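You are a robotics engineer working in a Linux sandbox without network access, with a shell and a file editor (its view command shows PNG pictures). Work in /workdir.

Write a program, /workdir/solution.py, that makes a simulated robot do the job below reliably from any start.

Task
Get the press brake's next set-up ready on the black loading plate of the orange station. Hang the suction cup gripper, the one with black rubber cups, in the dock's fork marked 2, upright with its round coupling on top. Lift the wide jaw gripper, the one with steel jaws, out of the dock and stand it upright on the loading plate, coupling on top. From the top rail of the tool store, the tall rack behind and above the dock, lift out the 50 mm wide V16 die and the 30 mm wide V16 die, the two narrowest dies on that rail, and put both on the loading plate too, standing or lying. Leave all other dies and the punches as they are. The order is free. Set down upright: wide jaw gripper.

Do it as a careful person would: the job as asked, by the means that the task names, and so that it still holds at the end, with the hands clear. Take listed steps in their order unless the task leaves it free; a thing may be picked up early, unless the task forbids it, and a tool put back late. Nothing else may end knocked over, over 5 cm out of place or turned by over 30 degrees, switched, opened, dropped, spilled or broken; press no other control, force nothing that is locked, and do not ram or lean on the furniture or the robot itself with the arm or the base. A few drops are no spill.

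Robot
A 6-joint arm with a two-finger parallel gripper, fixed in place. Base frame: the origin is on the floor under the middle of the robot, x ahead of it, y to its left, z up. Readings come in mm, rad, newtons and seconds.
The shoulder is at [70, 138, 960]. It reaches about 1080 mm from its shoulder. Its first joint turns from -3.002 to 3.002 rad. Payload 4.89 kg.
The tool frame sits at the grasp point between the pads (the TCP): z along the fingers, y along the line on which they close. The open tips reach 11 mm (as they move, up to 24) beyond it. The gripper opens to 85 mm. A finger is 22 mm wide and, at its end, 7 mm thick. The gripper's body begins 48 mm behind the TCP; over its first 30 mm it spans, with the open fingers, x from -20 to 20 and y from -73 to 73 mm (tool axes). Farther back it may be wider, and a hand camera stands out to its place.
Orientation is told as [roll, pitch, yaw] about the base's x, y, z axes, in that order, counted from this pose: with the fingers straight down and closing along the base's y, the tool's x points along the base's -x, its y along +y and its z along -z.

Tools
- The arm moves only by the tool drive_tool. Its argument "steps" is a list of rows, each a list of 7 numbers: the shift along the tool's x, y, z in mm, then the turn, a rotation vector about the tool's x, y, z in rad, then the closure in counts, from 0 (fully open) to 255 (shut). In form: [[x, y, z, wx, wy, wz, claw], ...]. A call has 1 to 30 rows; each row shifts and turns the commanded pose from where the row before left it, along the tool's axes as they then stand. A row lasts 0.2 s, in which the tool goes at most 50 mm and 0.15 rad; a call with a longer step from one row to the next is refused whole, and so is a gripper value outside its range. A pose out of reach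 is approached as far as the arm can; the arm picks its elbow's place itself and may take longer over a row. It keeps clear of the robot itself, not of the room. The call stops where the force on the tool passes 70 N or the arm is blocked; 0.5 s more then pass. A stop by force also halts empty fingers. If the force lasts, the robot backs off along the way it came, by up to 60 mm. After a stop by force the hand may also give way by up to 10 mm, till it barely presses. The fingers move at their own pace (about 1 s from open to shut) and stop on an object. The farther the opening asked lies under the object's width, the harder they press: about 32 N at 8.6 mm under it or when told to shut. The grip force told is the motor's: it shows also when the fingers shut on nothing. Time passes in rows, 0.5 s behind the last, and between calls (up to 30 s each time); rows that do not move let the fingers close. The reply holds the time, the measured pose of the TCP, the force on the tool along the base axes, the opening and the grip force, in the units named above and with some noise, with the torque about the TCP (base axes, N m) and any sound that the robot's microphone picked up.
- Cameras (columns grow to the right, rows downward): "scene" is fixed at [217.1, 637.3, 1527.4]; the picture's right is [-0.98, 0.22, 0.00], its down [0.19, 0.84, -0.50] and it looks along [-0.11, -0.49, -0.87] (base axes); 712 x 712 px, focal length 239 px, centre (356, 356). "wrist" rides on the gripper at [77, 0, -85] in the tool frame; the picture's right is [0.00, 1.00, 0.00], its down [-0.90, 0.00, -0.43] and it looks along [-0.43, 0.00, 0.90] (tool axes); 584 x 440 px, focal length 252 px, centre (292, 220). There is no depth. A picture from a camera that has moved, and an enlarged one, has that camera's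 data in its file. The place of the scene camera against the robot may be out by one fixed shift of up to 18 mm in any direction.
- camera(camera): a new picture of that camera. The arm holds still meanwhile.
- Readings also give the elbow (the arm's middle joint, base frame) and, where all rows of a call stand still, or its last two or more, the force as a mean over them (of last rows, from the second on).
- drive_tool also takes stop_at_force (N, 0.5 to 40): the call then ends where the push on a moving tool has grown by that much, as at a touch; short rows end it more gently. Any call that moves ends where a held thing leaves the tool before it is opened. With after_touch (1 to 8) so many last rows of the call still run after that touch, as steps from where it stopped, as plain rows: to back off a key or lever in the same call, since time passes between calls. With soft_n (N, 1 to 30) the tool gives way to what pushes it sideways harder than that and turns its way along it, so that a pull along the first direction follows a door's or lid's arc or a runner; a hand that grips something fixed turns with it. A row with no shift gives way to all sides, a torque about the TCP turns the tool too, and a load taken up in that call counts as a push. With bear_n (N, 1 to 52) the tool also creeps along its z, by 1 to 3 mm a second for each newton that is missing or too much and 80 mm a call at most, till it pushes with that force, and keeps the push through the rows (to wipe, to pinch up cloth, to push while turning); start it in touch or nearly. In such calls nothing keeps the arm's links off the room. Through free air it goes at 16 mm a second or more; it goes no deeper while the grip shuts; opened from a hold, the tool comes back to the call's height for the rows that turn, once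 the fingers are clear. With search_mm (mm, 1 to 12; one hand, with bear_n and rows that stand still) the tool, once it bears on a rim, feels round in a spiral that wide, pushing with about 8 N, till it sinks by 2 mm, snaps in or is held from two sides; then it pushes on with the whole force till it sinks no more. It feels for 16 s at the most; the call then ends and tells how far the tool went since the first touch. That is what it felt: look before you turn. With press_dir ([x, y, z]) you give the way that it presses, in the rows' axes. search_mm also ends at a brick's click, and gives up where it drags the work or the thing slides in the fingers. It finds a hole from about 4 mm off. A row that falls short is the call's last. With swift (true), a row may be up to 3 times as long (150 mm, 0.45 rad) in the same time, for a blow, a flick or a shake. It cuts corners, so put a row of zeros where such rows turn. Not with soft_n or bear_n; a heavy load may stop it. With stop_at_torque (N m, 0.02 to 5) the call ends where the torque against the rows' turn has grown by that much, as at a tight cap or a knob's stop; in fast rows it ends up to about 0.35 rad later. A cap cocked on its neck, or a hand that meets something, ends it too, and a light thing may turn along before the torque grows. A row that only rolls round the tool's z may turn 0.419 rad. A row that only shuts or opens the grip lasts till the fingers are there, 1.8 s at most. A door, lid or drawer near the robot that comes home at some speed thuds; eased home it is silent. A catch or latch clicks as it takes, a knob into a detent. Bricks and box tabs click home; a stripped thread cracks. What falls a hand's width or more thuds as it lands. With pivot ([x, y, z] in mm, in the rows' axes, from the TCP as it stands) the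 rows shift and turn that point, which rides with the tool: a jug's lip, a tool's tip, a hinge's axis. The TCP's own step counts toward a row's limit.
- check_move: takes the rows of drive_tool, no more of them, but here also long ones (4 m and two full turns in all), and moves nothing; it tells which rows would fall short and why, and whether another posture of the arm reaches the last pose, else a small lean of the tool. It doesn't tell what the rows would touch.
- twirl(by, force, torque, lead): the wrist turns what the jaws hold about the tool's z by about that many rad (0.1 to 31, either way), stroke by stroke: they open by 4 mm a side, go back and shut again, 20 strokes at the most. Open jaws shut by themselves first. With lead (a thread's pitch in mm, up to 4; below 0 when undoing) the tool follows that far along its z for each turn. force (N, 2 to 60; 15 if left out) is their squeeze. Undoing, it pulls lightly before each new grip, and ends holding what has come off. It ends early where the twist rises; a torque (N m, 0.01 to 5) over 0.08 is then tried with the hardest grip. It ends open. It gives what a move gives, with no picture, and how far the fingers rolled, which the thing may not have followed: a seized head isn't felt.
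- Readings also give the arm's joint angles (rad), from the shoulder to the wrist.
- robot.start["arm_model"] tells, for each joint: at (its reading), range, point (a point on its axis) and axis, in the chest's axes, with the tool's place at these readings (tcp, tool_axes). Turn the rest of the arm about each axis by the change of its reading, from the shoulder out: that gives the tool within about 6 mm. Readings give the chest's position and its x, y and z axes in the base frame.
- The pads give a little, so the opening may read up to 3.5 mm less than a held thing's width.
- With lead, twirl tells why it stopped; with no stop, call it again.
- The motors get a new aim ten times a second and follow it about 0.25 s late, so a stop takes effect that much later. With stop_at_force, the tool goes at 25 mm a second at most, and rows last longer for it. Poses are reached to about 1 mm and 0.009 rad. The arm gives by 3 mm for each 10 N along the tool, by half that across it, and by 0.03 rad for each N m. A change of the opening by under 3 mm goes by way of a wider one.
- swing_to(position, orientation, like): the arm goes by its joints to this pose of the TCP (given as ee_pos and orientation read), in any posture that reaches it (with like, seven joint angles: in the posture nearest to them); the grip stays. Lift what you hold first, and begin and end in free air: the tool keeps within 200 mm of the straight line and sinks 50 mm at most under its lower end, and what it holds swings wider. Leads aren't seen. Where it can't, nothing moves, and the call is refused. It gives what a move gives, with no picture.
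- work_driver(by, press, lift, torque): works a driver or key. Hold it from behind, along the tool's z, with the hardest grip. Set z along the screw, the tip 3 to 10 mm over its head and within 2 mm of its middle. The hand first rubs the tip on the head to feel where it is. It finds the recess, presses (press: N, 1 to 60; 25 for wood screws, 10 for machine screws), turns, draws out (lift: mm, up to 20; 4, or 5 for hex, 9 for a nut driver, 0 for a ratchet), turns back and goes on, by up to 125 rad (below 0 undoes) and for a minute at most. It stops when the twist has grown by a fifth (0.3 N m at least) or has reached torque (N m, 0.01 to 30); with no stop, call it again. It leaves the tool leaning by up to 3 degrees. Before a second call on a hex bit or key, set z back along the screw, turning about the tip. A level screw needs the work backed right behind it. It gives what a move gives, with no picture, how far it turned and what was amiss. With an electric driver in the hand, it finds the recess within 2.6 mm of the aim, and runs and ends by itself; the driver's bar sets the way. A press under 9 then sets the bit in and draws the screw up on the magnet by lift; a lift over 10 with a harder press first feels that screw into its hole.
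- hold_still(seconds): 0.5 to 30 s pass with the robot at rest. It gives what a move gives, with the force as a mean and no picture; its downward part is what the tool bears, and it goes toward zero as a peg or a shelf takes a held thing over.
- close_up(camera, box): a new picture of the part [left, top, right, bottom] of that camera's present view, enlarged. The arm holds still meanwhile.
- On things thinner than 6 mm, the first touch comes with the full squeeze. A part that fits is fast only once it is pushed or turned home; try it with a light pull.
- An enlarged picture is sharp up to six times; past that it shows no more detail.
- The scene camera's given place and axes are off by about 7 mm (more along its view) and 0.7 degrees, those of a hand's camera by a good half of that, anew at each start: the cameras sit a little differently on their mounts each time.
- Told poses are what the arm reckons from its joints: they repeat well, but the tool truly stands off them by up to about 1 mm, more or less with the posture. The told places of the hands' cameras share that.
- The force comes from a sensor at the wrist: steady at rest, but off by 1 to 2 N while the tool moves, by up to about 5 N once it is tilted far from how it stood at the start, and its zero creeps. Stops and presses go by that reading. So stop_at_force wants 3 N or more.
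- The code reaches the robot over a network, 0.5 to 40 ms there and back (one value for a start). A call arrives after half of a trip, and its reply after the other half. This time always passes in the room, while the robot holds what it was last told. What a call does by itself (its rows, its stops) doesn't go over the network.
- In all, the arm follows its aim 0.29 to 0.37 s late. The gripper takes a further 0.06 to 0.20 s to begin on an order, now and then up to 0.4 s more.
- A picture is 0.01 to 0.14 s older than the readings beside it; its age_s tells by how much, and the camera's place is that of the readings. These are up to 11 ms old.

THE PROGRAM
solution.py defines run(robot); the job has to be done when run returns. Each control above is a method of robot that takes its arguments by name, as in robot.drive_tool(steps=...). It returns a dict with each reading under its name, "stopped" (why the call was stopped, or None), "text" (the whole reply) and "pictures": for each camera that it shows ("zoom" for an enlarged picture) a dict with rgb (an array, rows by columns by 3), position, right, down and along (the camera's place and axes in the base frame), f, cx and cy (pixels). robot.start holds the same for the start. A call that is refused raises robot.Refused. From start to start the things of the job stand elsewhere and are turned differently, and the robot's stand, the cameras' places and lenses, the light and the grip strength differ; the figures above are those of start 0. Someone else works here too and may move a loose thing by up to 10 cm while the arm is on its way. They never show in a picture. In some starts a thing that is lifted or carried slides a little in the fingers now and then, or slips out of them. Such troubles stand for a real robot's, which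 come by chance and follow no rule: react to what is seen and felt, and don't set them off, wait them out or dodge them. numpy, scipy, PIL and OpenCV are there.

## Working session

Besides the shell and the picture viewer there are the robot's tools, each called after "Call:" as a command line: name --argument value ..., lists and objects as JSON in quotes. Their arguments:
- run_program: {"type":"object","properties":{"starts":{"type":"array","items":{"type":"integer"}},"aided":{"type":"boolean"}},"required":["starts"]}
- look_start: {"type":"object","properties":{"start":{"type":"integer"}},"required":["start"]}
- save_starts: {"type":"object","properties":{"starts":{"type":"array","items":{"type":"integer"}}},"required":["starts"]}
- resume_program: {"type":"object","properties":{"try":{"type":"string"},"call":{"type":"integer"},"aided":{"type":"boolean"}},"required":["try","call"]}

Start 0 reads:
clock: 0.0
ee_pos: [510.2, 102.8, 1229.6]
orientation: [0.0, 0.0, 0.0]
contact_force: [0.0, 0.0, 0.0]
wrist_torque: [0.0, 0.0, 0.0]
gripper_width: 85.3
grip_force: 0.2
joint angles: [-0.07, -0.094, 0.0, 1.438, 1.344, 1.571, -0.07]
elbow: [21.1, 9.9, 1383.0]
chest position: [0.1, 0.0, 960.2]
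chest axes: [[1.0, 0.0, 0.0], [0.0, 1.0, 0.0], [0.0, 0.0, 1.0]]
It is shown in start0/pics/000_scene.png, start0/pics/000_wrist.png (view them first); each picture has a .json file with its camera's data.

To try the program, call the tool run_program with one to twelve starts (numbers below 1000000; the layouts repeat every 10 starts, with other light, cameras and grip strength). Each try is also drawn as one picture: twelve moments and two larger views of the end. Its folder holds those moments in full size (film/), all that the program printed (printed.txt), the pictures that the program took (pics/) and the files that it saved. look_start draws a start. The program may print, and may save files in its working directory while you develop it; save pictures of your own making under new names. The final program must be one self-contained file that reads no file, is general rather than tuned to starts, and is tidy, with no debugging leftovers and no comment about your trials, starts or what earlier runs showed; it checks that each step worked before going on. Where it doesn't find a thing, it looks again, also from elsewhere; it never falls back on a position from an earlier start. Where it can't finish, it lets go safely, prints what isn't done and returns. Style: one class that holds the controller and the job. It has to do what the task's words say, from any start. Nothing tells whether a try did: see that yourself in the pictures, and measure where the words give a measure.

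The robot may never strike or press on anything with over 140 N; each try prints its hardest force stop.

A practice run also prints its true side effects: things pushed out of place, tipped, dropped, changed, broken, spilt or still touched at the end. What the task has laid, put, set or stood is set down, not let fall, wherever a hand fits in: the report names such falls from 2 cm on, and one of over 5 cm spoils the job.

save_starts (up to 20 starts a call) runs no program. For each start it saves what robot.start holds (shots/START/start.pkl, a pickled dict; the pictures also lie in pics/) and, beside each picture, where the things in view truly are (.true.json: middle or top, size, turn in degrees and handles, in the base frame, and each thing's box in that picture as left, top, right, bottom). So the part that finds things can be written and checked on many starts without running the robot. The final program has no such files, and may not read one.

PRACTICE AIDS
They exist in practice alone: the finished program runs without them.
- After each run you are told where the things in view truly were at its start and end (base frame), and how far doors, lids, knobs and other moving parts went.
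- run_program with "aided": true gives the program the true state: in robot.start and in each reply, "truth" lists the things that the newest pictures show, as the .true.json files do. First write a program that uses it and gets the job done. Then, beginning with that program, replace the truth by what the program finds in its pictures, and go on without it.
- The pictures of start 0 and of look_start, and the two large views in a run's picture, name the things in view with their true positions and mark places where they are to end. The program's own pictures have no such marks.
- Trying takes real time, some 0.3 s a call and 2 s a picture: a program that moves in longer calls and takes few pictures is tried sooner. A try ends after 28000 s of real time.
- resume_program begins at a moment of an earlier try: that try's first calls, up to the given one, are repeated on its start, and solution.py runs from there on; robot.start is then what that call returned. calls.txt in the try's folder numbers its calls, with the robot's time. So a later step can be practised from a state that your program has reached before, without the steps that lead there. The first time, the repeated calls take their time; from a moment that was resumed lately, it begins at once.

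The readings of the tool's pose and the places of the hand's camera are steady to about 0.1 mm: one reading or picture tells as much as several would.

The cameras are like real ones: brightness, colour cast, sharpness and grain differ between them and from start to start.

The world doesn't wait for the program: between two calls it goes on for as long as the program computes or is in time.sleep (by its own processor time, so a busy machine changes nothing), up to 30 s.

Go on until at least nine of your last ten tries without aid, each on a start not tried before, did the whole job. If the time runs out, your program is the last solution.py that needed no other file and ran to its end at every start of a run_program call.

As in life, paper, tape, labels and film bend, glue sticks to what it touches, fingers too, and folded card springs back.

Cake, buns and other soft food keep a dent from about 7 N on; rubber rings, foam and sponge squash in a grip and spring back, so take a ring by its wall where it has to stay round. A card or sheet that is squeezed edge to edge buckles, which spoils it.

```bash
cd /workdir; ls -laR . | head -50; cat start0/pics/*.json; nproc; free -g; python3 -V; pip list 2>/dev/null
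```

```text
.:
total 16
drwxr-xr-x  4 agent agent 4096 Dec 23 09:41 .
drwxr-xr-x 22 root  root  4096 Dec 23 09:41 ..
drwxr-xr-x  2 agent agent 4096 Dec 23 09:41 pics
drwxr-xr-x  3 agent agent 4096 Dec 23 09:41 start0

./pics:
total 8
drwxr-xr-x 2 agent agent 4096 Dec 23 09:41 .
drwxr-xr-x 4 agent agent 4096 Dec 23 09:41 ..

./start0:
total 12
drwxr-xr-x 3 agent agent 4096 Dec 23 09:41 .
drwxr-xr-x 4 agent agent 4096 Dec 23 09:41 ..
drwxr-xr-x 2 agent agent 4096 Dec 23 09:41 pics

./start0/pics:
total 1116
drwxr-xr-x 2 agent agent   4096 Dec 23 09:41 .
drwxr-xr-x 3 agent agent   4096 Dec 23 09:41 ..
-rw-r--r-- 1 agent agent    195 Jan  1  1970 000_scene.json
-rw-r--r-- 1 agent agent 745862 Jan  1  1970 000_scene.png
-rw-r--r-- 1 agent agent    194 Jan  1  1970 000_wrist.json
-rw-r--r-- 1 agent agent 375194 Jan  1  1970 000_wrist.png
{"position": [217.1, 637.3, 1527.4], "right": [-0.9752, 0.2214, 0.0], "down": [0.1918, 0.845, -0.4992], "along": [-0.1105, -0.4868, -0.8665], "f": 238.6, "cx": 356.0, "cy": 356.0, "age_s": 0.079}{"position": [432.8, 102.3, 1313.7], "right": [0.0001, 1.0, -0.0005], "down": [0.9022, 0.0001, 0.4313], "along": [0.4313, -0.0005, -0.9022], "f": 251.6, "cx": 292.0, "cy": 220.0, "age_s": 0.038}2
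               total        used        free      shared  buff/cache   available
Mem:               3           0           3           0           0           3
Swap:              0           0           0
Python 3.13.15
```

View /workdir/start0/pics/000_scene.png

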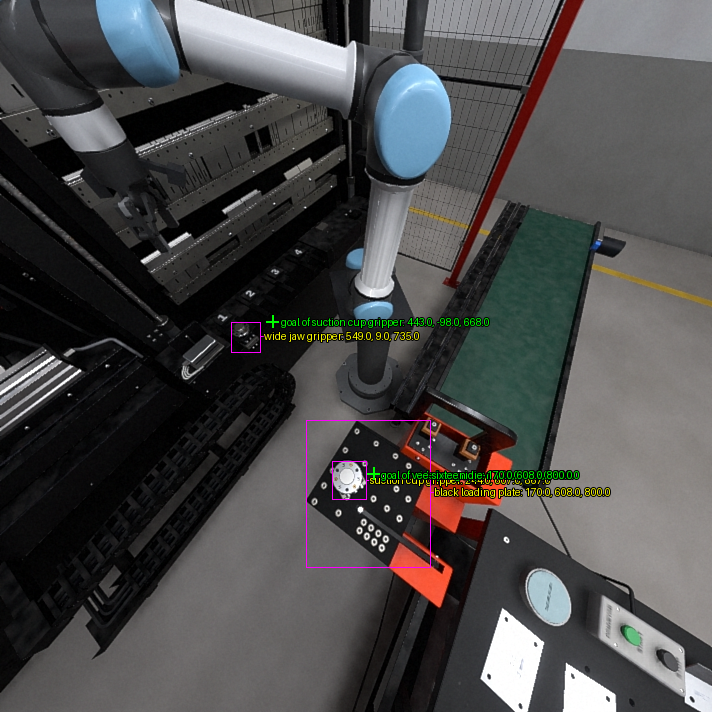

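View /workdir/start0/pics/000_wrist.png

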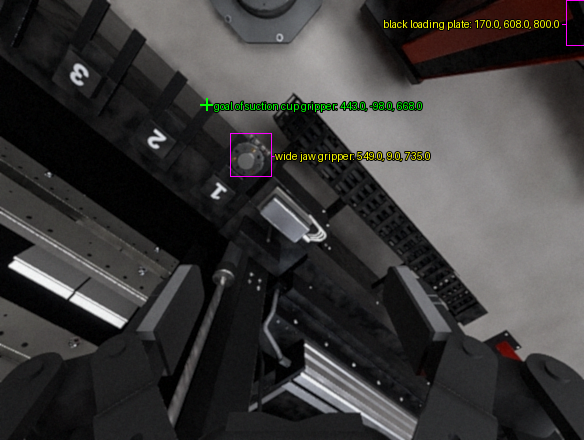

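Call:
save_starts --starts '[0,1,2,3,4,5,6,7,8,9]'

```text
shots/0: start.pkl, pics/000_scene.true.json, pics/000_wrist.true.json
shots/1: start.pkl, pics/000_scene.true.json, pics/000_wrist.true.json
shots/2: start.pkl, pics/000_scene.true.json, pics/000_wrist.true.json
shots/3: start.pkl, pics/000_scene.true.json, pics/000_wrist.true.json
shots/4: start.pkl, pics/000_scene.true.json, pics/000_wrist.true.json
shots/5: start.pkl, pics/000_scene.true.json, pics/000_wrist.true.json
shots/6: start.pkl, pics/000_scene.true.json, pics/000_wrist.true.json
shots/7: start.pkl, pics/000_scene.true.json, pics/000_wrist.true.json
shots/8: start.pkl, pics/000_scene.true.json, pics/000_wrist.true.json
shots/9: start.pkl, pics/000_scene.true.json, pics/000_wrist.true.json
```

Call:
look_start --start 1

```text
clock: 0.0
ee_pos: [554.4, 80.5, 1071.7]
orientation: [0.0, 0.0, 0.0]
contact_force: [0.0, 0.0, 0.0]
wrist_torque: [0.0, 0.0, 0.0]
gripper_width: 85.1
grip_force: 0.1
joint angles: [-0.108, -0.007, 0.0, 1.759, 1.754, 1.571, -0.108]
elbow: [57.9, 7.0, 1385.1]
chest position: [-0.0, 0.0, 959.9]
chest axes: [[1.0, -0.0004, 0.0], [0.0004, 1.0, 0.0], [0.0, 0.0, 1.0]]
pictures: runs/002_start1/pics/000_scene.png, runs/002_start1/pics/000_wrist.png
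```

```bash
cd /workdir; for i in 0 1 2 3 4 5 6 7 8 9; do echo == $i; cat shots/$i/pics/000_scene.true.json; echo; cat shots/$i/pics/000_wrist.true.json; echo; done; python3 -c "
import pickle
d=pickle.load(open('shots/0/start.pkl','rb'))
for k,v in d.items():
    if k!='pictures': print(k,v)
print({k:{kk:(vv if kk!='rgb' else vv.shape) for kk,vv in v.items()} for k,v in d['pictures'].items()})
"
```

```text
== 0
{"time_s": 0.0, "things": [{"name": "suction cup gripper", "centre": [244.0, 607.0, 867.0], "size": [68.0, 68.0, 134.0], "yaw": -162.0, "tilt": 0, "foot_top_z": [800.0, 934.0], "box": [332, 461, 366, 499]}, {"name": "second gripper fork", "top": [443.0, -98.0, 668.0], "size": [90.0, 80.0], "yaw": -135.0}, {"name": "wide jaw gripper", "centre": [549.0, 9.0, 735.0], "size": [68.0, 68.0, 134.0], "yaw": -135.0, "tilt": 0, "foot_top_z": [668.0, 802.0], "box": [231, 322, 260, 352]}, {"name": "black loading plate", "top": [170.0, 608.0, 800.0], "size": [150.0, 220.0], "yaw": -135.0, "box": [306, 420, 430, 567]}]}
{"time_s": 0.0, "things": [{"name": "suction cup gripper", "centre": [244.0, 607.0, 867.0], "size": [68.0, 68.0, 134.0], "yaw": -162.0, "tilt": 0, "foot_top_z": [800.0, 934.0]}, {"name": "second gripper fork", "top": [443.0, -98.0, 668.0], "size": [90.0, 80.0], "yaw": -135.0}, {"name": "wide jaw gripper", "centre": [549.0, 9.0, 735.0], "size": [68.0, 68.0, 134.0], "yaw": -135.0, "tilt": 0, "foot_top_z": [668.0, 802.0], "box": [230, 133, 271, 176]}, {"name": "black loading plate", "top": [170.0, 608.0, 800.0], "size": [150.0, 220.0], "yaw": -135.0, "box": [566, 0, 584, 45]}]}
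== 1
{"time_s": 0.0, "things": [{"name": "suction cup gripper", "centre": [621.0, 264.0, 867.0], "size": [68.0, 68.0, 134.0], "yaw": 177.0, "tilt": 0, "foot_top_z": [800.0, 934.0], "box": [222, 367, 287, 448]}, {"name": "second gripper fork", "top": [244.0, -382.0, 668.0], "size": [90.0, 80.0], "yaw": 180.0}, {"name": "wide jaw gripper", "centre": [395.0, -382.0, 735.0], "size": [68.0, 68.0, 134.0], "yaw": 180.0, "tilt": 0, "foot_top_z": [668.0, 802.0], "box": [421, 247, 448, 294]}, {"name": "black loading plate", "top": [550.0, 310.0, 800.0], "size": [150.0, 220.0], "yaw": 180.0, "box": [158, 392, 372, 573]}, {"name": "thickness feeler arm", "centre": [642.0, 416.0, 808.0], "handles": [[642.0, 330.0, 832.0]], "moves": "turns", "axis": [-1.0, 0.0, 0.0], "pivot": [642.0, 530.0, 765.0], "now": -0.0, "shut_open": [0.0, 40.0], "box": [153, 436, 242, 633]}]}
{"time_s": 0.0, "things": [{"name": "suction cup gripper", "centre": [621.0, 264.0, 867.0], "size": [68.0, 68.0, 134.0], "yaw": 177.0, "tilt": 0, "foot_top_z": [800.0, 934.0], "box": [394, 184, 496, 273]}, {"name": "second gripper fork", "top": [244.0, -382.0, 668.0], "size": [90.0, 80.0], "yaw": 180.0}, {"name": "wide jaw gripper", "centre": [395.0, -382.0, 735.0], "size": [68.0, 68.0, 134.0], "yaw": 180.0, "tilt": 0, "foot_top_z": [668.0, 802.0], "box": [0, 27, 26, 65]}, {"name": "black loading plate", "top": [550.0, 310.0, 800.0], "size": [150.0, 220.0], "yaw": 180.0, "box": [355, 78, 575, 252]}, {"name": "thickness feeler arm", "centre": [642.0, 416.0, 808.0], "handles": [[642.0, 330.0, 832.0]], "moves": "turns", "axis": [-1.0, 0.0, 0.0], "pivot": [642.0, 530.0, 765.0], "now": -0.0, "shut_open": [0.0, 40.0], "box": [484, 205, 573, 231]}]}
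== 2
{"time_s": 0.0, "things": [{"name": "suction cup gripper", "centre": [725.0, 314.0, 867.0], "size": [68.0, 68.0, 134.0], "yaw": -163.0, "tilt": 0, "foot_top_z": [800.0, 934.0], "box": [310, 375, 343, 427]}, {"name": "second gripper fork", "top": [394.0, -432.0, 668.0], "size": [90.0, 80.0], "yaw": 180.0}, {"name": "wide jaw gripper", "centre": [545.0, -432.0, 735.0], "size": [68.0, 68.0, 134.0], "yaw": -180.0, "tilt": 0, "foot_top_z": [668.0, 802.0], "box": [472, 303, 498, 338]}, {"name": "black loading plate", "top": [700.0, 260.0, 800.0], "size": [150.0, 220.0], "yaw": 180.0, "box": [276, 357, 402, 456]}, {"name": "vee-sixteen die", "centre": [345.0, -780.0, 1415.0], "size": [50.0, 28.0, 160.0], "yaw": 180.0, "tilt": 0, "foot_top_z": [1335.0, 1495.0], "box": [648, 46, 711, 118]}, {"name": "vee-sixteen die", "centre": [284.0, -780.0, 1415.0], "size": [30.0, 28.0, 160.0], "yaw": 180.0, "tilt": 0, "foot_top_z": [1335.0, 1495.0], "box": [678, 62, 712, 119]}, {"name": "tool lift", "centre": [57.0, -687.0, 1129.0], "moves": "slides", "axis": [0.0, 0.0, -1.0], "now": -0.0, "shut_open": [0.0, 420.0], "box": [476, 58, 712, 292]}, {"name": "vee-twenty die", "centre": [346.0, -780.0, 1151.0], "size": [50.0, 28.0, 160.0], "yaw": 180.0, "tilt": 0, "foot_top_z": [1071.0, 1231.0], "box": [596, 185, 628, 215]}, {"name": "vee-twenty die", "centre": [207.0, -780.0, 1151.0], "size": [20.0, 28.0, 160.0], "yaw": 180.0, "tilt": 0, "foot_top_z": [1071.0, 1231.0], "box": [649, 214, 660, 223]}, {"name": "vee-twenty die", "centre": [423.0, -780.0, 1151.0], "size": [100.0, 28.0, 160.0], "yaw": 180.0, "tilt": 0, "foot_top_z": [1071.0, 1231.0], "box": [564, 180, 609, 211]}, {"name": "vee-twenty die", "centre": [426.0, -780.0, 892.0], "size": [100.0, 28.0, 160.0], "yaw": 180.0, "tilt": 0, "foot_top_z":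 [812.0, 972.0], "box": [533, 236, 577, 277]}, {"name": "vee-twenty die", "centre": [147.0, -780.0, 892.0], "size": [100.0, 28.0, 160.0], "yaw": 180.0, "tilt": 0, "foot_top_z": [812.0, 972.0], "box": [608, 254, 667, 299]}, {"name": "vee-sixteen die", "centre": [139.0, -780.0, 1151.0], "size": [100.0, 28.0, 160.0], "yaw": 180.0, "tilt": 0, "foot_top_z": [1071.0, 1231.0], "box": [658, 215, 709, 230]}, {"name": "vee-twenty die", "centre": [526.0, -780.0, 1151.0], "size": [100.0, 28.0, 160.0], "yaw": 180.0, "tilt": 0, "foot_top_z": [1071.0, 1231.0], "box": [535, 175, 575, 206]}]}
{"time_s": 0.0, "things": [{"name": "suction cup gripper", "centre": [725.0, 314.0, 867.0], "size": [68.0, 68.0, 134.0], "yaw": -163.0, "tilt": 0, "foot_top_z": [800.0, 934.0]}, {"name": "second gripper fork", "top": [394.0, -432.0, 668.0], "size": [90.0, 80.0], "yaw": 180.0}, {"name": "wide jaw gripper", "centre": [545.0, -432.0, 735.0], "size": [68.0, 68.0, 134.0], "yaw": -180.0, "tilt": 0, "foot_top_z": [668.0, 802.0], "box": [264, 260, 306, 326]}, {"name": "black loading plate", "top": [700.0, 260.0, 800.0], "size": [150.0, 220.0], "yaw": 180.0}, {"name": "vee-sixteen die", "centre": [345.0, -780.0, 1415.0], "size": [50.0, 28.0, 160.0], "yaw": 180.0, "tilt": 0, "foot_top_z": [1335.0, 1495.0]}, {"name": "vee-sixteen die", "centre": [284.0, -780.0, 1415.0], "size": [30.0, 28.0, 160.0], "yaw": 180.0, "tilt": 0, "foot_top_z": [1335.0, 1495.0]}, {"name": "tool lift", "centre": [57.0, -687.0, 1129.0], "moves": "slides", "axis": [0.0, 0.0, -1.0], "now": -0.0, "shut_open": [0.0, 420.0], "box": [0, 286, 50, 406]}, {"name": "vee-twenty die", "centre": [346.0, -780.0, 1151.0], "size": [50.0, 28.0, 160.0], "yaw": 180.0, "tilt": 0, "foot_top_z": [1071.0, 1231.0]}, {"name": "vee-twenty die", "centre": [207.0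, -780.0, 1151.0], "size": [20.0, 28.0, 160.0], "yaw": 180.0, "tilt": 0, "foot_top_z": [1071.0, 1231.0]}, {"name": "vee-twenty die", "centre": [423.0, -780.0, 1151.0], "size": [100.0, 28.0, 160.0], "yaw": 180.0, "tilt": 0, "foot_top_z": [1071.0, 1231.0]}, {"name": "vee-twenty die", "centre": [426.0, -780.0, 892.0], "size": [100.0, 28.0, 160.0], "yaw": 180.0, "tilt": 0, "foot_top_z": [812.0, 972.0], "box": [0, 230, 48, 318]}, {"name": "vee-twenty die", "centre": [147.0, -780.0, 892.0], "size": [100.0, 28.0, 160.0], "yaw": 180.0, "tilt": 0, "foot_top_z": [812.0, 972.0]}, {"name": "vee-sixteen die", "centre": [139.0, -780.0, 1151.0], "size": [100.0, 28.0, 160.0], "yaw": 180.0, "tilt": 0, "foot_top_z": [1071.0, 1231.0]}, {"name": "vee-twenty die", "centre": [526.0, -780.0, 1151.0], "size": [100.0, 28.0, 160.0], "yaw": 180.0, "tilt": 0, "foot_top_z": [1071.0, 1231.0]}]}
== 3
{"time_s": 0.0, "things": [{"name": "suction cup gripper", "centre": [132.0, 542.0, 867.0], "size": [68.0, 68.0, 134.0], "yaw": -132.0, "tilt": 0, "foot_top_z": [800.0, 934.0], "box": [301, 442, 334, 475]}, {"name": "second gripper fork", "top": [372.0, -168.0, 668.0], "size": [90.0, 80.0], "yaw": -135.0}, {"name": "wide jaw gripper", "centre": [479.0, -62.0, 735.0], "size": [68.0, 68.0, 134.0], "yaw": -135.0, "tilt": 0, "foot_top_z": [668.0, 802.0], "box": [387, 280, 405, 310]}]}
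{"time_s": 0.0, "things": [{"name": "suction cup gripper", "centre": [132.0, 542.0, 867.0], "size": [68.0, 68.0, 134.0], "yaw": -132.0, "tilt": 0, "foot_top_z": [800.0, 934.0]}, {"name": "second gripper fork", "top": [372.0, -168.0, 668.0], "size": [90.0, 80.0], "yaw": -135.0}, {"name": "wide jaw gripper", "centre": [479.0, -62.0, 735.0], "size": [68.0, 68.0, 134.0], "yaw": -135.0, "tilt": 0, "foot_top_z": [668.0, 802.0], "box": [182, 102, 231, 145]}]}
== 4
{"time_s": 0.0, "things": [{"name": "suction cup gripper", "centre": [186.0, 746.0, 867.0], "size": [68.0, 68.0, 134.0], "yaw": -139.0, "tilt": 0, "foot_top_z": [800.0, 934.0], "box": [244, 420, 298, 468]}, {"name": "second gripper fork", "top": [549.0, 9.0, 668.0], "size": [90.0, 80.0], "yaw": -135.0}, {"name": "wide jaw gripper", "centre": [655.0, 115.0, 735.0], "size": [68.0, 68.0, 134.0], "yaw": -135.0, "tilt": 0, "foot_top_z": [668.0, 802.0], "box": [374, 174, 399, 222]}, {"name": "black loading plate", "top": [276.0, 714.0, 800.0], "size": [150.0, 220.0], "yaw": -135.0, "box": [183, 341, 329, 471]}, {"name": "thickness feeler arm", "centre": [266.0, 854.0, 808.0], "handles": [[327.0, 793.0, 832.0]], "moves": "turns", "axis": [-0.71, -0.71, 0.0], "pivot": [185.0, 935.0, 765.0], "now": -0.0, "shut_open": [0.0, 40.0], "box": [198, 389, 233, 513]}]}
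{"time_s": 0.0, "things": [{"name": "suction cup gripper", "centre": [186.0, 746.0, 867.0], "size": [68.0, 68.0, 134.0], "yaw": -139.0, "tilt": 0, "foot_top_z": [800.0, 934.0], "box": [481, 0, 584, 52]}, {"name": "second gripper fork", "top": [549.0, 9.0, 668.0], "size": [90.0, 80.0], "yaw": -135.0}, {"name": "wide jaw gripper", "centre": [655.0, 115.0, 735.0], "size": [68.0, 68.0, 134.0], "yaw": -135.0, "tilt": 0, "foot_top_z": [668.0, 802.0], "box": [66, 268, 137, 333]}, {"name": "black loading plate", "top": [276.0, 714.0, 800.0], "size": [150.0, 220.0], "yaw": -135.0, "box": [330, 0, 584, 242]}, {"name": "thickness feeler arm", "centre": [266.0, 854.0, 808.0], "handles": [[327.0, 793.0, 832.0]], "moves": "turns", "axis": [-0.71, -0.71, 0.0], "pivot": [185.0, 935.0, 765.0], "now": -0.0, "shut_open": [0.0, 40.0], "box": [493, 91, 584, 169]}]}
== 5
{"time_s": 0.0, "things": [{"name": "suction cup gripper", "centre": [766.0, -258.0, 867.0], "size": [68.0, 68.0, 134.0], "yaw": 123.0, "tilt": 0, "foot_top_z": [800.0, 934.0], "box": [479, 294, 537, 350]}, {"name": "second gripper fork", "top": [8.0, -549.0, 668.0], "size": [90.0, 80.0], "yaw": 135.0}, {"name": "wide jaw gripper", "centre": [115.0, -655.0, 735.0], "size": [68.0, 68.0, 134.0], "yaw": 135.0, "tilt": 0, "foot_top_z": [668.0, 802.0], "box": [159, 501, 230, 555]}, {"name": "black loading plate", "top": [714.0, -276.0, 800.0], "size": [150.0, 220.0], "yaw": 135.0, "box": [414, 302, 556, 423]}]}
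{"time_s": 0.0, "things": [{"name": "suction cup gripper", "centre": [766.0, -258.0, 867.0], "size": [68.0, 68.0, 134.0], "yaw": 123.0, "tilt": 0, "foot_top_z": [800.0, 934.0], "box": [329, 341, 373, 420]}, {"name": "second gripper fork", "top": [8.0, -549.0, 668.0], "size": [90.0, 80.0], "yaw": 135.0}, {"name": "wide jaw gripper", "centre": [115.0, -655.0, 735.0], "size": [68.0, 68.0, 134.0], "yaw": 135.0, "tilt": 0, "foot_top_z": [668.0, 802.0], "box": [53, 0, 152, 50]}, {"name": "black loading plate", "top": [714.0, -276.0, 800.0], "size": [150.0, 220.0], "yaw": 135.0, "box": [253, 276, 389, 389]}]}
== 6
{"time_s": 0.0, "things": [{"name": "suction cup gripper", "centre": [303.0, 754.0, 867.0], "size": [68.0, 68.0, 134.0], "yaw": -20.0, "tilt": 0, "foot_top_z": [800.0, 934.0], "box": [105, 380, 137, 425]}, {"name": "second gripper fork", "top": [584.0, -27.0, 668.0], "size": [90.0, 80.0], "yaw": -135.0}, {"name": "wide jaw gripper", "centre": [691.0, 80.0, 735.0], "size": [68.0, 68.0, 134.0], "yaw": -135.0, "tilt": 0, "foot_top_z": [668.0, 802.0], "box": [343, 447, 368, 495]}, {"name": "black loading plate", "top": [311.0, 679.0, 800.0], "size": [150.0, 220.0], "yaw": -135.0, "box": [103, 404, 195, 449]}, {"name": "vee-sixteen die", "centre": [795.0, -308.0, 1415.0], "size": [50.0, 28.0, 160.0], "yaw": -135.0, "tilt": 0, "foot_top_z": [1335.0, 1495.0], "box": [541, 158, 580, 250]}, {"name": "vee-sixteen die", "centre": [753.0, -351.0, 1415.0], "size": [30.0, 28.0, 160.0], "yaw": -135.0, "tilt": 0, "foot_top_z": [1335.0, 1495.0], "box": [563, 151, 611, 252]}]}
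{"time_s": 0.0, "things": [{"name": "suction cup gripper", "centre": [303.0, 754.0, 867.0], "size": [68.0, 68.0, 134.0], "yaw": -20.0, "tilt": 0, "foot_top_z": [800.0, 934.0]}, {"name": "second gripper fork", "top": [584.0, -27.0, 668.0], "size": [90.0, 80.0], "yaw": -135.0}, {"name": "wide jaw gripper", "centre": [691.0, 80.0, 735.0], "size": [68.0, 68.0, 134.0], "yaw": -135.0, "tilt": 0, "foot_top_z": [668.0, 802.0], "box": [299, 196, 332, 239]}, {"name": "black loading plate", "top": [311.0, 679.0, 800.0], "size": [150.0, 220.0], "yaw": -135.0, "box": [580, 39, 584, 52]}, {"name": "vee-sixteen die", "centre": [795.0, -308.0, 1415.0], "size": [50.0, 28.0, 160.0], "yaw": -135.0, "tilt": 0, "foot_top_z": [1335.0, 1495.0]}, {"name": "vee-sixteen die", "centre": [753.0, -351.0, 1415.0], "size": [30.0, 28.0, 160.0], "yaw": -135.0, "tilt": 0, "foot_top_z": [1335.0, 1495.0]}]}
== 7
{"time_s": 0.0, "things": [{"name": "suction cup gripper", "centre": [244.0, 552.0, 867.0], "size": [68.0, 68.0, 134.0], "yaw": 95.0, "tilt": 0, "foot_top_z": [800.0, 934.0], "box": [49, 396, 99, 451]}, {"name": "second gripper fork", "top": [513.0, -98.0, 668.0], "size": [90.0, 80.0], "yaw": -135.0}, {"name": "wide jaw gripper", "centre": [620.0, 9.0, 735.0], "size": [68.0, 68.0, 134.0], "yaw": -135.0, "tilt": 0, "foot_top_z": [668.0, 802.0], "box": [311, 440, 337, 480]}, {"name": "vee-sixteen die", "centre": [725.0, -379.0, 1415.0], "size": [50.0, 28.0, 160.0], "yaw": -135.0, "tilt": 0, "foot_top_z": [1335.0, 1495.0], "box": [517, 121, 567, 228]}, {"name": "vee-sixteen die", "centre": [682.0, -421.0, 1415.0], "size": [30.0, 28.0, 160.0], "yaw": -135.0, "tilt": 0, "foot_top_z": [1335.0, 1495.0], "box": [545, 111, 604, 229]}]}
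{"time_s": 0.0, "things": [{"name": "suction cup gripper", "centre": [244.0, 552.0, 867.0], "size": [68.0, 68.0, 134.0], "yaw": 95.0, "tilt": 0, "foot_top_z": [800.0, 934.0]}, {"name": "second gripper fork", "top": [513.0, -98.0, 668.0], "size": [90.0, 80.0], "yaw": -135.0}, {"name": "wide jaw gripper", "centre": [620.0, 9.0, 735.0], "size": [68.0, 68.0, 134.0], "yaw": -135.0, "tilt": 0, "foot_top_z": [668.0, 802.0], "box": [248, 169, 284, 211]}, {"name": "vee-sixteen die", "centre": [725.0, -379.0, 1415.0], "size": [50.0, 28.0, 160.0], "yaw": -135.0, "tilt": 0, "foot_top_z": [1335.0, 1495.0]}, {"name": "vee-sixteen die", "centre": [682.0, -421.0, 1415.0], "size": [30.0, 28.0, 160.0], "yaw": -135.0, "tilt": 0, "foot_top_z": [1335.0, 1495.0]}]}
== 8
{"time_s": 0.0, "things": [{"name": "suction cup gripper", "centre": [223.0, 611.0, 867.0], "size": [68.0, 68.0, 134.0], "yaw": 25.0, "tilt": 0, "foot_top_z": [800.0, 934.0], "box": [395, 430, 432, 467]}, {"name": "second gripper fork", "top": [513.0, -98.0, 668.0], "size": [90.0, 80.0], "yaw": -135.0}, {"name": "wide jaw gripper", "centre": [620.0, 9.0, 735.0], "size": [68.0, 68.0, 134.0], "yaw": -135.0, "tilt": 0, "foot_top_z": [668.0, 802.0], "box": [211, 343, 244, 373]}, {"name": "vee-sixteen die", "centre": [725.0, -379.0, 1415.0], "size": [50.0, 28.0, 160.0], "yaw": -135.0, "tilt": 0, "foot_top_z": [1335.0, 1495.0], "box": [0, 94, 8, 104]}]}
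{"time_s": 0.0, "things": [{"name": "suction cup gripper", "centre": [223.0, 611.0, 867.0], "size": [68.0, 68.0, 134.0], "yaw": 25.0, "tilt": 0, "foot_top_z": [800.0, 934.0]}, {"name": "second gripper fork", "top": [513.0, -98.0, 668.0], "size": [90.0, 80.0], "yaw": -135.0}, {"name": "wide jaw gripper", "centre": [620.0, 9.0, 735.0], "size": [68.0, 68.0, 134.0], "yaw": -135.0, "tilt": 0, "foot_top_z": [668.0, 802.0], "box": [194, 168, 237, 210]}, {"name": "vee-sixteen die", "centre": [725.0, -379.0, 1415.0], "size": [50.0, 28.0, 160.0], "yaw": -135.0, "tilt": 0, "foot_top_z": [1335.0, 1495.0]}]}
== 9
{"time_s": 0.0, "things": [{"name": "suction cup gripper", "centre": [121.0, 667.0, 867.0], "size": [68.0, 68.0, 134.0], "yaw": 140.0, "tilt": 0, "foot_top_z": [800.0, 934.0], "box": [385, 478, 424, 517]}, {"name": "second gripper fork", "top": [443.0, -98.0, 668.0], "size": [90.0, 80.0], "yaw": -135.0}, {"name": "wide jaw gripper", "centre": [549.0, 9.0, 735.0], "size": [68.0, 68.0, 134.0], "yaw": -135.0, "tilt": 0, "foot_top_z": [668.0, 802.0], "box": [225, 325, 254, 356]}, {"name": "black loading plate", "top": [170.0, 608.0, 800.0], "size": [150.0, 220.0], "yaw": -135.0, "box": [305, 423, 430, 571]}]}
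{"time_s": 0.0, "things": [{"name": "suction cup gripper", "centre": [121.0, 667.0, 867.0], "size": [68.0, 68.0, 134.0], "yaw": 140.0, "tilt": 0, "foot_top_z": [800.0, 934.0]}, {"name": "second gripper fork", "top": [443.0, -98.0, 668.0], "size": [90.0, 80.0], "yaw": -135.0}, {"name": "wide jaw gripper", "centre": [549.0, 9.0, 735.0], "size": [68.0, 68.0, 134.0], "yaw": -135.0, "tilt": 0, "foot_top_z": [668.0, 802.0], "box": [176, 136, 223, 179]}, {"name": "black loading plate", "top": [170.0, 608.0, 800.0], "size": [150.0, 220.0], "yaw": -135.0, "box": [498, 0, 584, 59]}]}
stopped None
text clock: 0.0
ee_pos: [510.2, 102.8, 1229.6]
orientation: [0.0, 0.0, 0.0]
contact_force: [0.0, 0.0, 0.0]
wrist_torque: [0.0, 0.0, 0.0]
gripper_width: 85.3
grip_force: 0.2
joint angles: [-0.07, -0.094, 0.0, 1.438, 1.344, 1.571, -0.07]
elbow: [21.1, 9.9, 1383.0]
chest position: [0.1, 0.0, 960.2]
chest axes: [[1.0, 0.0, 0.0], [0.0, 1.0, 0.0], [0.0, 0.0, 1.0]]
clock 0.0
ee_pos [510.2, 102.8, 1229.6]
orientation [0.0, 0.0, 0.0]
contact_force [0.0, 0.0, 0.0]
wrist_torque [0.0, 0.0, 0.0]
gripper_width 85.3
grip_force 0.2
joint angles [-0.07, -0.094, 0.0, 1.438, 1.344, 1.571, -0.07]
elbow [21.1, 9.9, 1383.0]
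chest position [0.1, 0.0, 960.2]
chest axes [[1.0, 0.0, 0.0], [0.0, 1.0, 0.0], [0.0, 0.0, 1.0]]
arm_model {'at': [-0.06981, -0.09425, 0.0, 1.43728, 1.34338, 1.57115, -0.06999], 'range': [[-2.96706, 2.96706], [-1.65806, 1.95477], [0.0, 0.0], [0.03491, 2.86234], [-1.15192, 4.76475], [-2.96706, 2.96706], [-3.05433, 3.05433]], 'point': [[60.0, 0.0, 0.0], [69.6, 137.7, 0.0], [69.6, 137.7, 0.0], [20.6, 9.8, 423.1], [401.5, -16.9, 511.6], [410.4, 109.8, 511.6], [510.2, 102.8, 411.7]], 'axis': [[0.0, 0.0, 1.0], [0.0698, 0.9976, 0.0], [0.0, 0.0, 0.0], [0.0698, 0.9976, 0.0], [-0.0698, -0.9976, 0.0], [-0.9976, 0.0698, -0.0004], [0.0003, -0.0003, -1.0]], 'slides': [False, False, False, False, False, False, False], 'tcp': [510.2, 102.8, 269.6], 'tool_axes': [[-1.0, -0.0002, -0.0003], [-0.0002, 1.0, -0.0003], [0.0003, -0.0003, -1.0]]}
{'scene': {'position': array([ 217.1,  637.3, 1527.4]), 'right': array([-0.9752,  0.2214,  0.    ]), 'down': array([ 0.1918,  0.845 , -0.4992]), 'along': array([-0.1105, -0.4868, -0.8665]), 'f': 238.6, 'cx': 356.0, 'cy': 356.0, 'age_s': 0.079, 'rgb': (712, 712, 3)}, 'wrist': {'position': array([ 432.8,  102.3, 1313.7]), 'right': array([ 1.e-04,  1.e+00, -5.e-04]), 'down': array([9.022e-01, 1.000e-04, 4.313e-01]), 'along': array([ 4.313e-01, -5.000e-04, -9.022e-01]), 'f': 251.6, 'cx': 292.0, 'cy': 220.0, 'age_s': 0.038, 'rgb': (440, 584, 3)}}
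```

View /workdir/runs/002_start1/pics/000_scene.png

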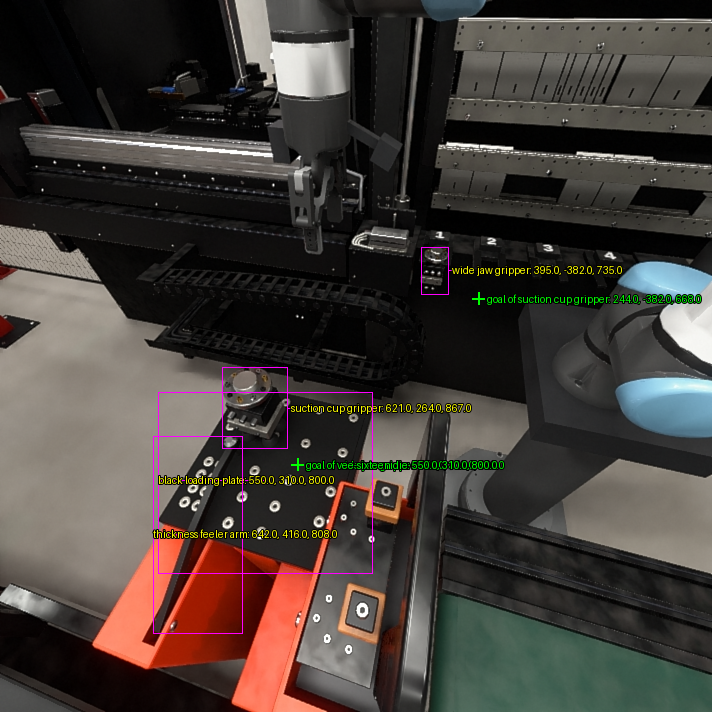

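View /workdir/runs/002_start1/pics/000_wrist.png

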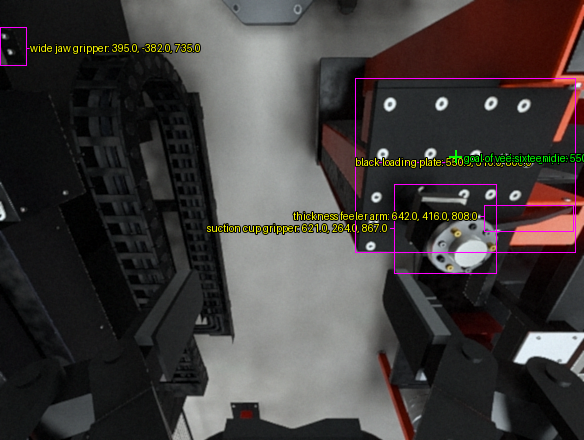

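```bash
cd /workdir; mkdir -p v; python3 -c "
import pickle, numpy as np
from PIL import Image
ds=[pickle.load(open(f'shots/{i}/start.pkl','rb')) for i in range(10)]
for i,d in enumerate(ds):
    print(i,d['ee_pos'],d['orientation'],d['joint angles'],d['chest position'],d['pictures']['scene']['position'],d['pictures']['scene']['f'],d['pictures']['scene']['rgb'].shape,d['pictures']['wrist']['f'],d['pictures']['wrist']['rgb'].shape, d['pictures']['wrist']['position']-d['ee_pos'], d['pictures']['wrist']['along'])
def g(a): return (255*(a/255.)**0.6).astype(np.uint8)
for k,ids in enumerate([[2,3,4,5],[6,7,8,9]]):
    im=Image.new('RGB',(1424,1424))
    for j,i in enumerate(ids):
        im.paste(Image.fromarray(g(ds[i]['pictures']['scene']['rgb'])),((j%2)*712,(j//2)*712))
    im.save(f'v/sc{k}.png')
"
```

```text
0 [510.2, 102.8, 1229.6] [0.0, 0.0, 0.0] [-0.07, -0.094, 0.0, 1.438, 1.344, 1.571, -0.07] [0.1, 0.0, 960.2] [ 217.1  637.3 1527.4] 238.6 (712, 712, 3) 251.6 (440, 584, 3) [-77.4  -0.5  84.1] [ 4.313e-01 -5.000e-04 -9.022e-01]
1 [554.4, 80.5, 1071.7] [0.0, 0.0, 0.0] [-0.108, -0.007, 0.0, 1.759, 1.754, 1.571, -0.108] [-0.0, 0.0, 959.9] [ 404.5  483.2 1304.5] 324.8 (712, 712, 3) 251.6 (440, 584, 3) [-76.5  -0.3  84.2] [ 0.4312 -0.0012 -0.9023]
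2 [304.3, -410.8, 1027.8] [0.0, 0.0, 0.002] [-1.318, -0.038, 0.0, 1.906, 1.868, 1.571, -1.319] [-0.1, -0.1, 960.0] [ 411.   635.  1465.7] 292.8 (712, 712, 3) 251.6 (440, 584, 3) [-76.5   0.4  84. ] [ 4.295e-01  4.000e-04 -9.031e-01]
3 [511.1, 119.4, 1229.5] [0.0, 0.0, 0.0] [-0.033, -0.082, 0.0, 1.426, 1.344, 1.571, -0.031] [-0.1, 0.1, 960.2] [  59.1  493.1 1526.9] 238.6 (712, 712, 3) 251.6 (440, 584, 3) [-76.9   0.6  84.1] [ 4.310e-01 -4.000e-04 -9.023e-01]
4 [345.6, 514.3, 1055.4] [0.0, 0.0, 0.002] [0.834, 0.211, 0.0, 1.56, 1.772, 1.571, 0.833] [-0.0, -0.1, 960.1] [  57.7  644.5 1459.7] 315.5 (712, 712, 3) 251.6 (440, 584, 3) [-76.1  -0.4  83.7] [ 4.293e-01 -9.000e-04 -9.032e-01]
5 [307.8, -378.1, 1117.3] [-0.002, 0.004, 0.003] [-1.29, -0.141, 0.0, 1.766, 1.627, 1.574, -1.293] [-0.0, 0.2, 960.1] [ 400.2 -635.5 1302.2] 244.8 (712, 712, 3) 251.6 (440, 584, 3) [-77.6  -0.1  84.2] [ 4.264e-01 -2.000e-04 -9.045e-01]
6 [495.7, 20.1, 1229.6] [0.0, 0.0, 0.002] [-0.267, -0.155, 0.0, 1.491, 1.335, 1.571, -0.267] [0.2, 0.0, 959.9] [  67.8 -482.9 1381.8] 352.4 (712, 712, 3) 251.6 (440, 584, 3) [-77.3   0.3  83.7] [ 4.297e-01  3.000e-04 -9.029e-01]
7 [507.1, 72.8, 1229.7] [0.0, -0.002, 0.0] [-0.138, -0.115, 0.0, 1.456, 1.342, 1.571, -0.14] [0.1, -0.2, 960.0] [  69.7 -486.3 1379.5] 328.8 (712, 712, 3) 251.6 (440, 584, 3) [-77.   -0.6  84.1] [ 4.318e-01 -5.000e-04 -9.020e-01]
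8 [508.7, 187.5, 1229.9] [0.0, 0.0, 0.0] [0.117, -0.035, 0.0, 1.382, 1.347, 1.571, 0.117] [-0.1, -0.0, 959.9] [ 393.6  638.2 1528. ] 238.6 (712, 712, 3) 251.6 (440, 584, 3) [-77.4  -0.5  83.8] [ 0.4307  0.0015 -0.9025]
9 [506.2, 206.0, 1229.2] [-0.002, 0.0, 0.0] [0.157, -0.023, 0.0, 1.372, 1.349, 1.573, 0.157] [0.1, 0.1, 960.0] [ 216.7  637.3 1527.9] 238.6 (712, 712, 3) 251.6 (440, 584, 3) [-77.4  -0.2  83.8] [ 0.4314 -0.0019 -0.9022]
```

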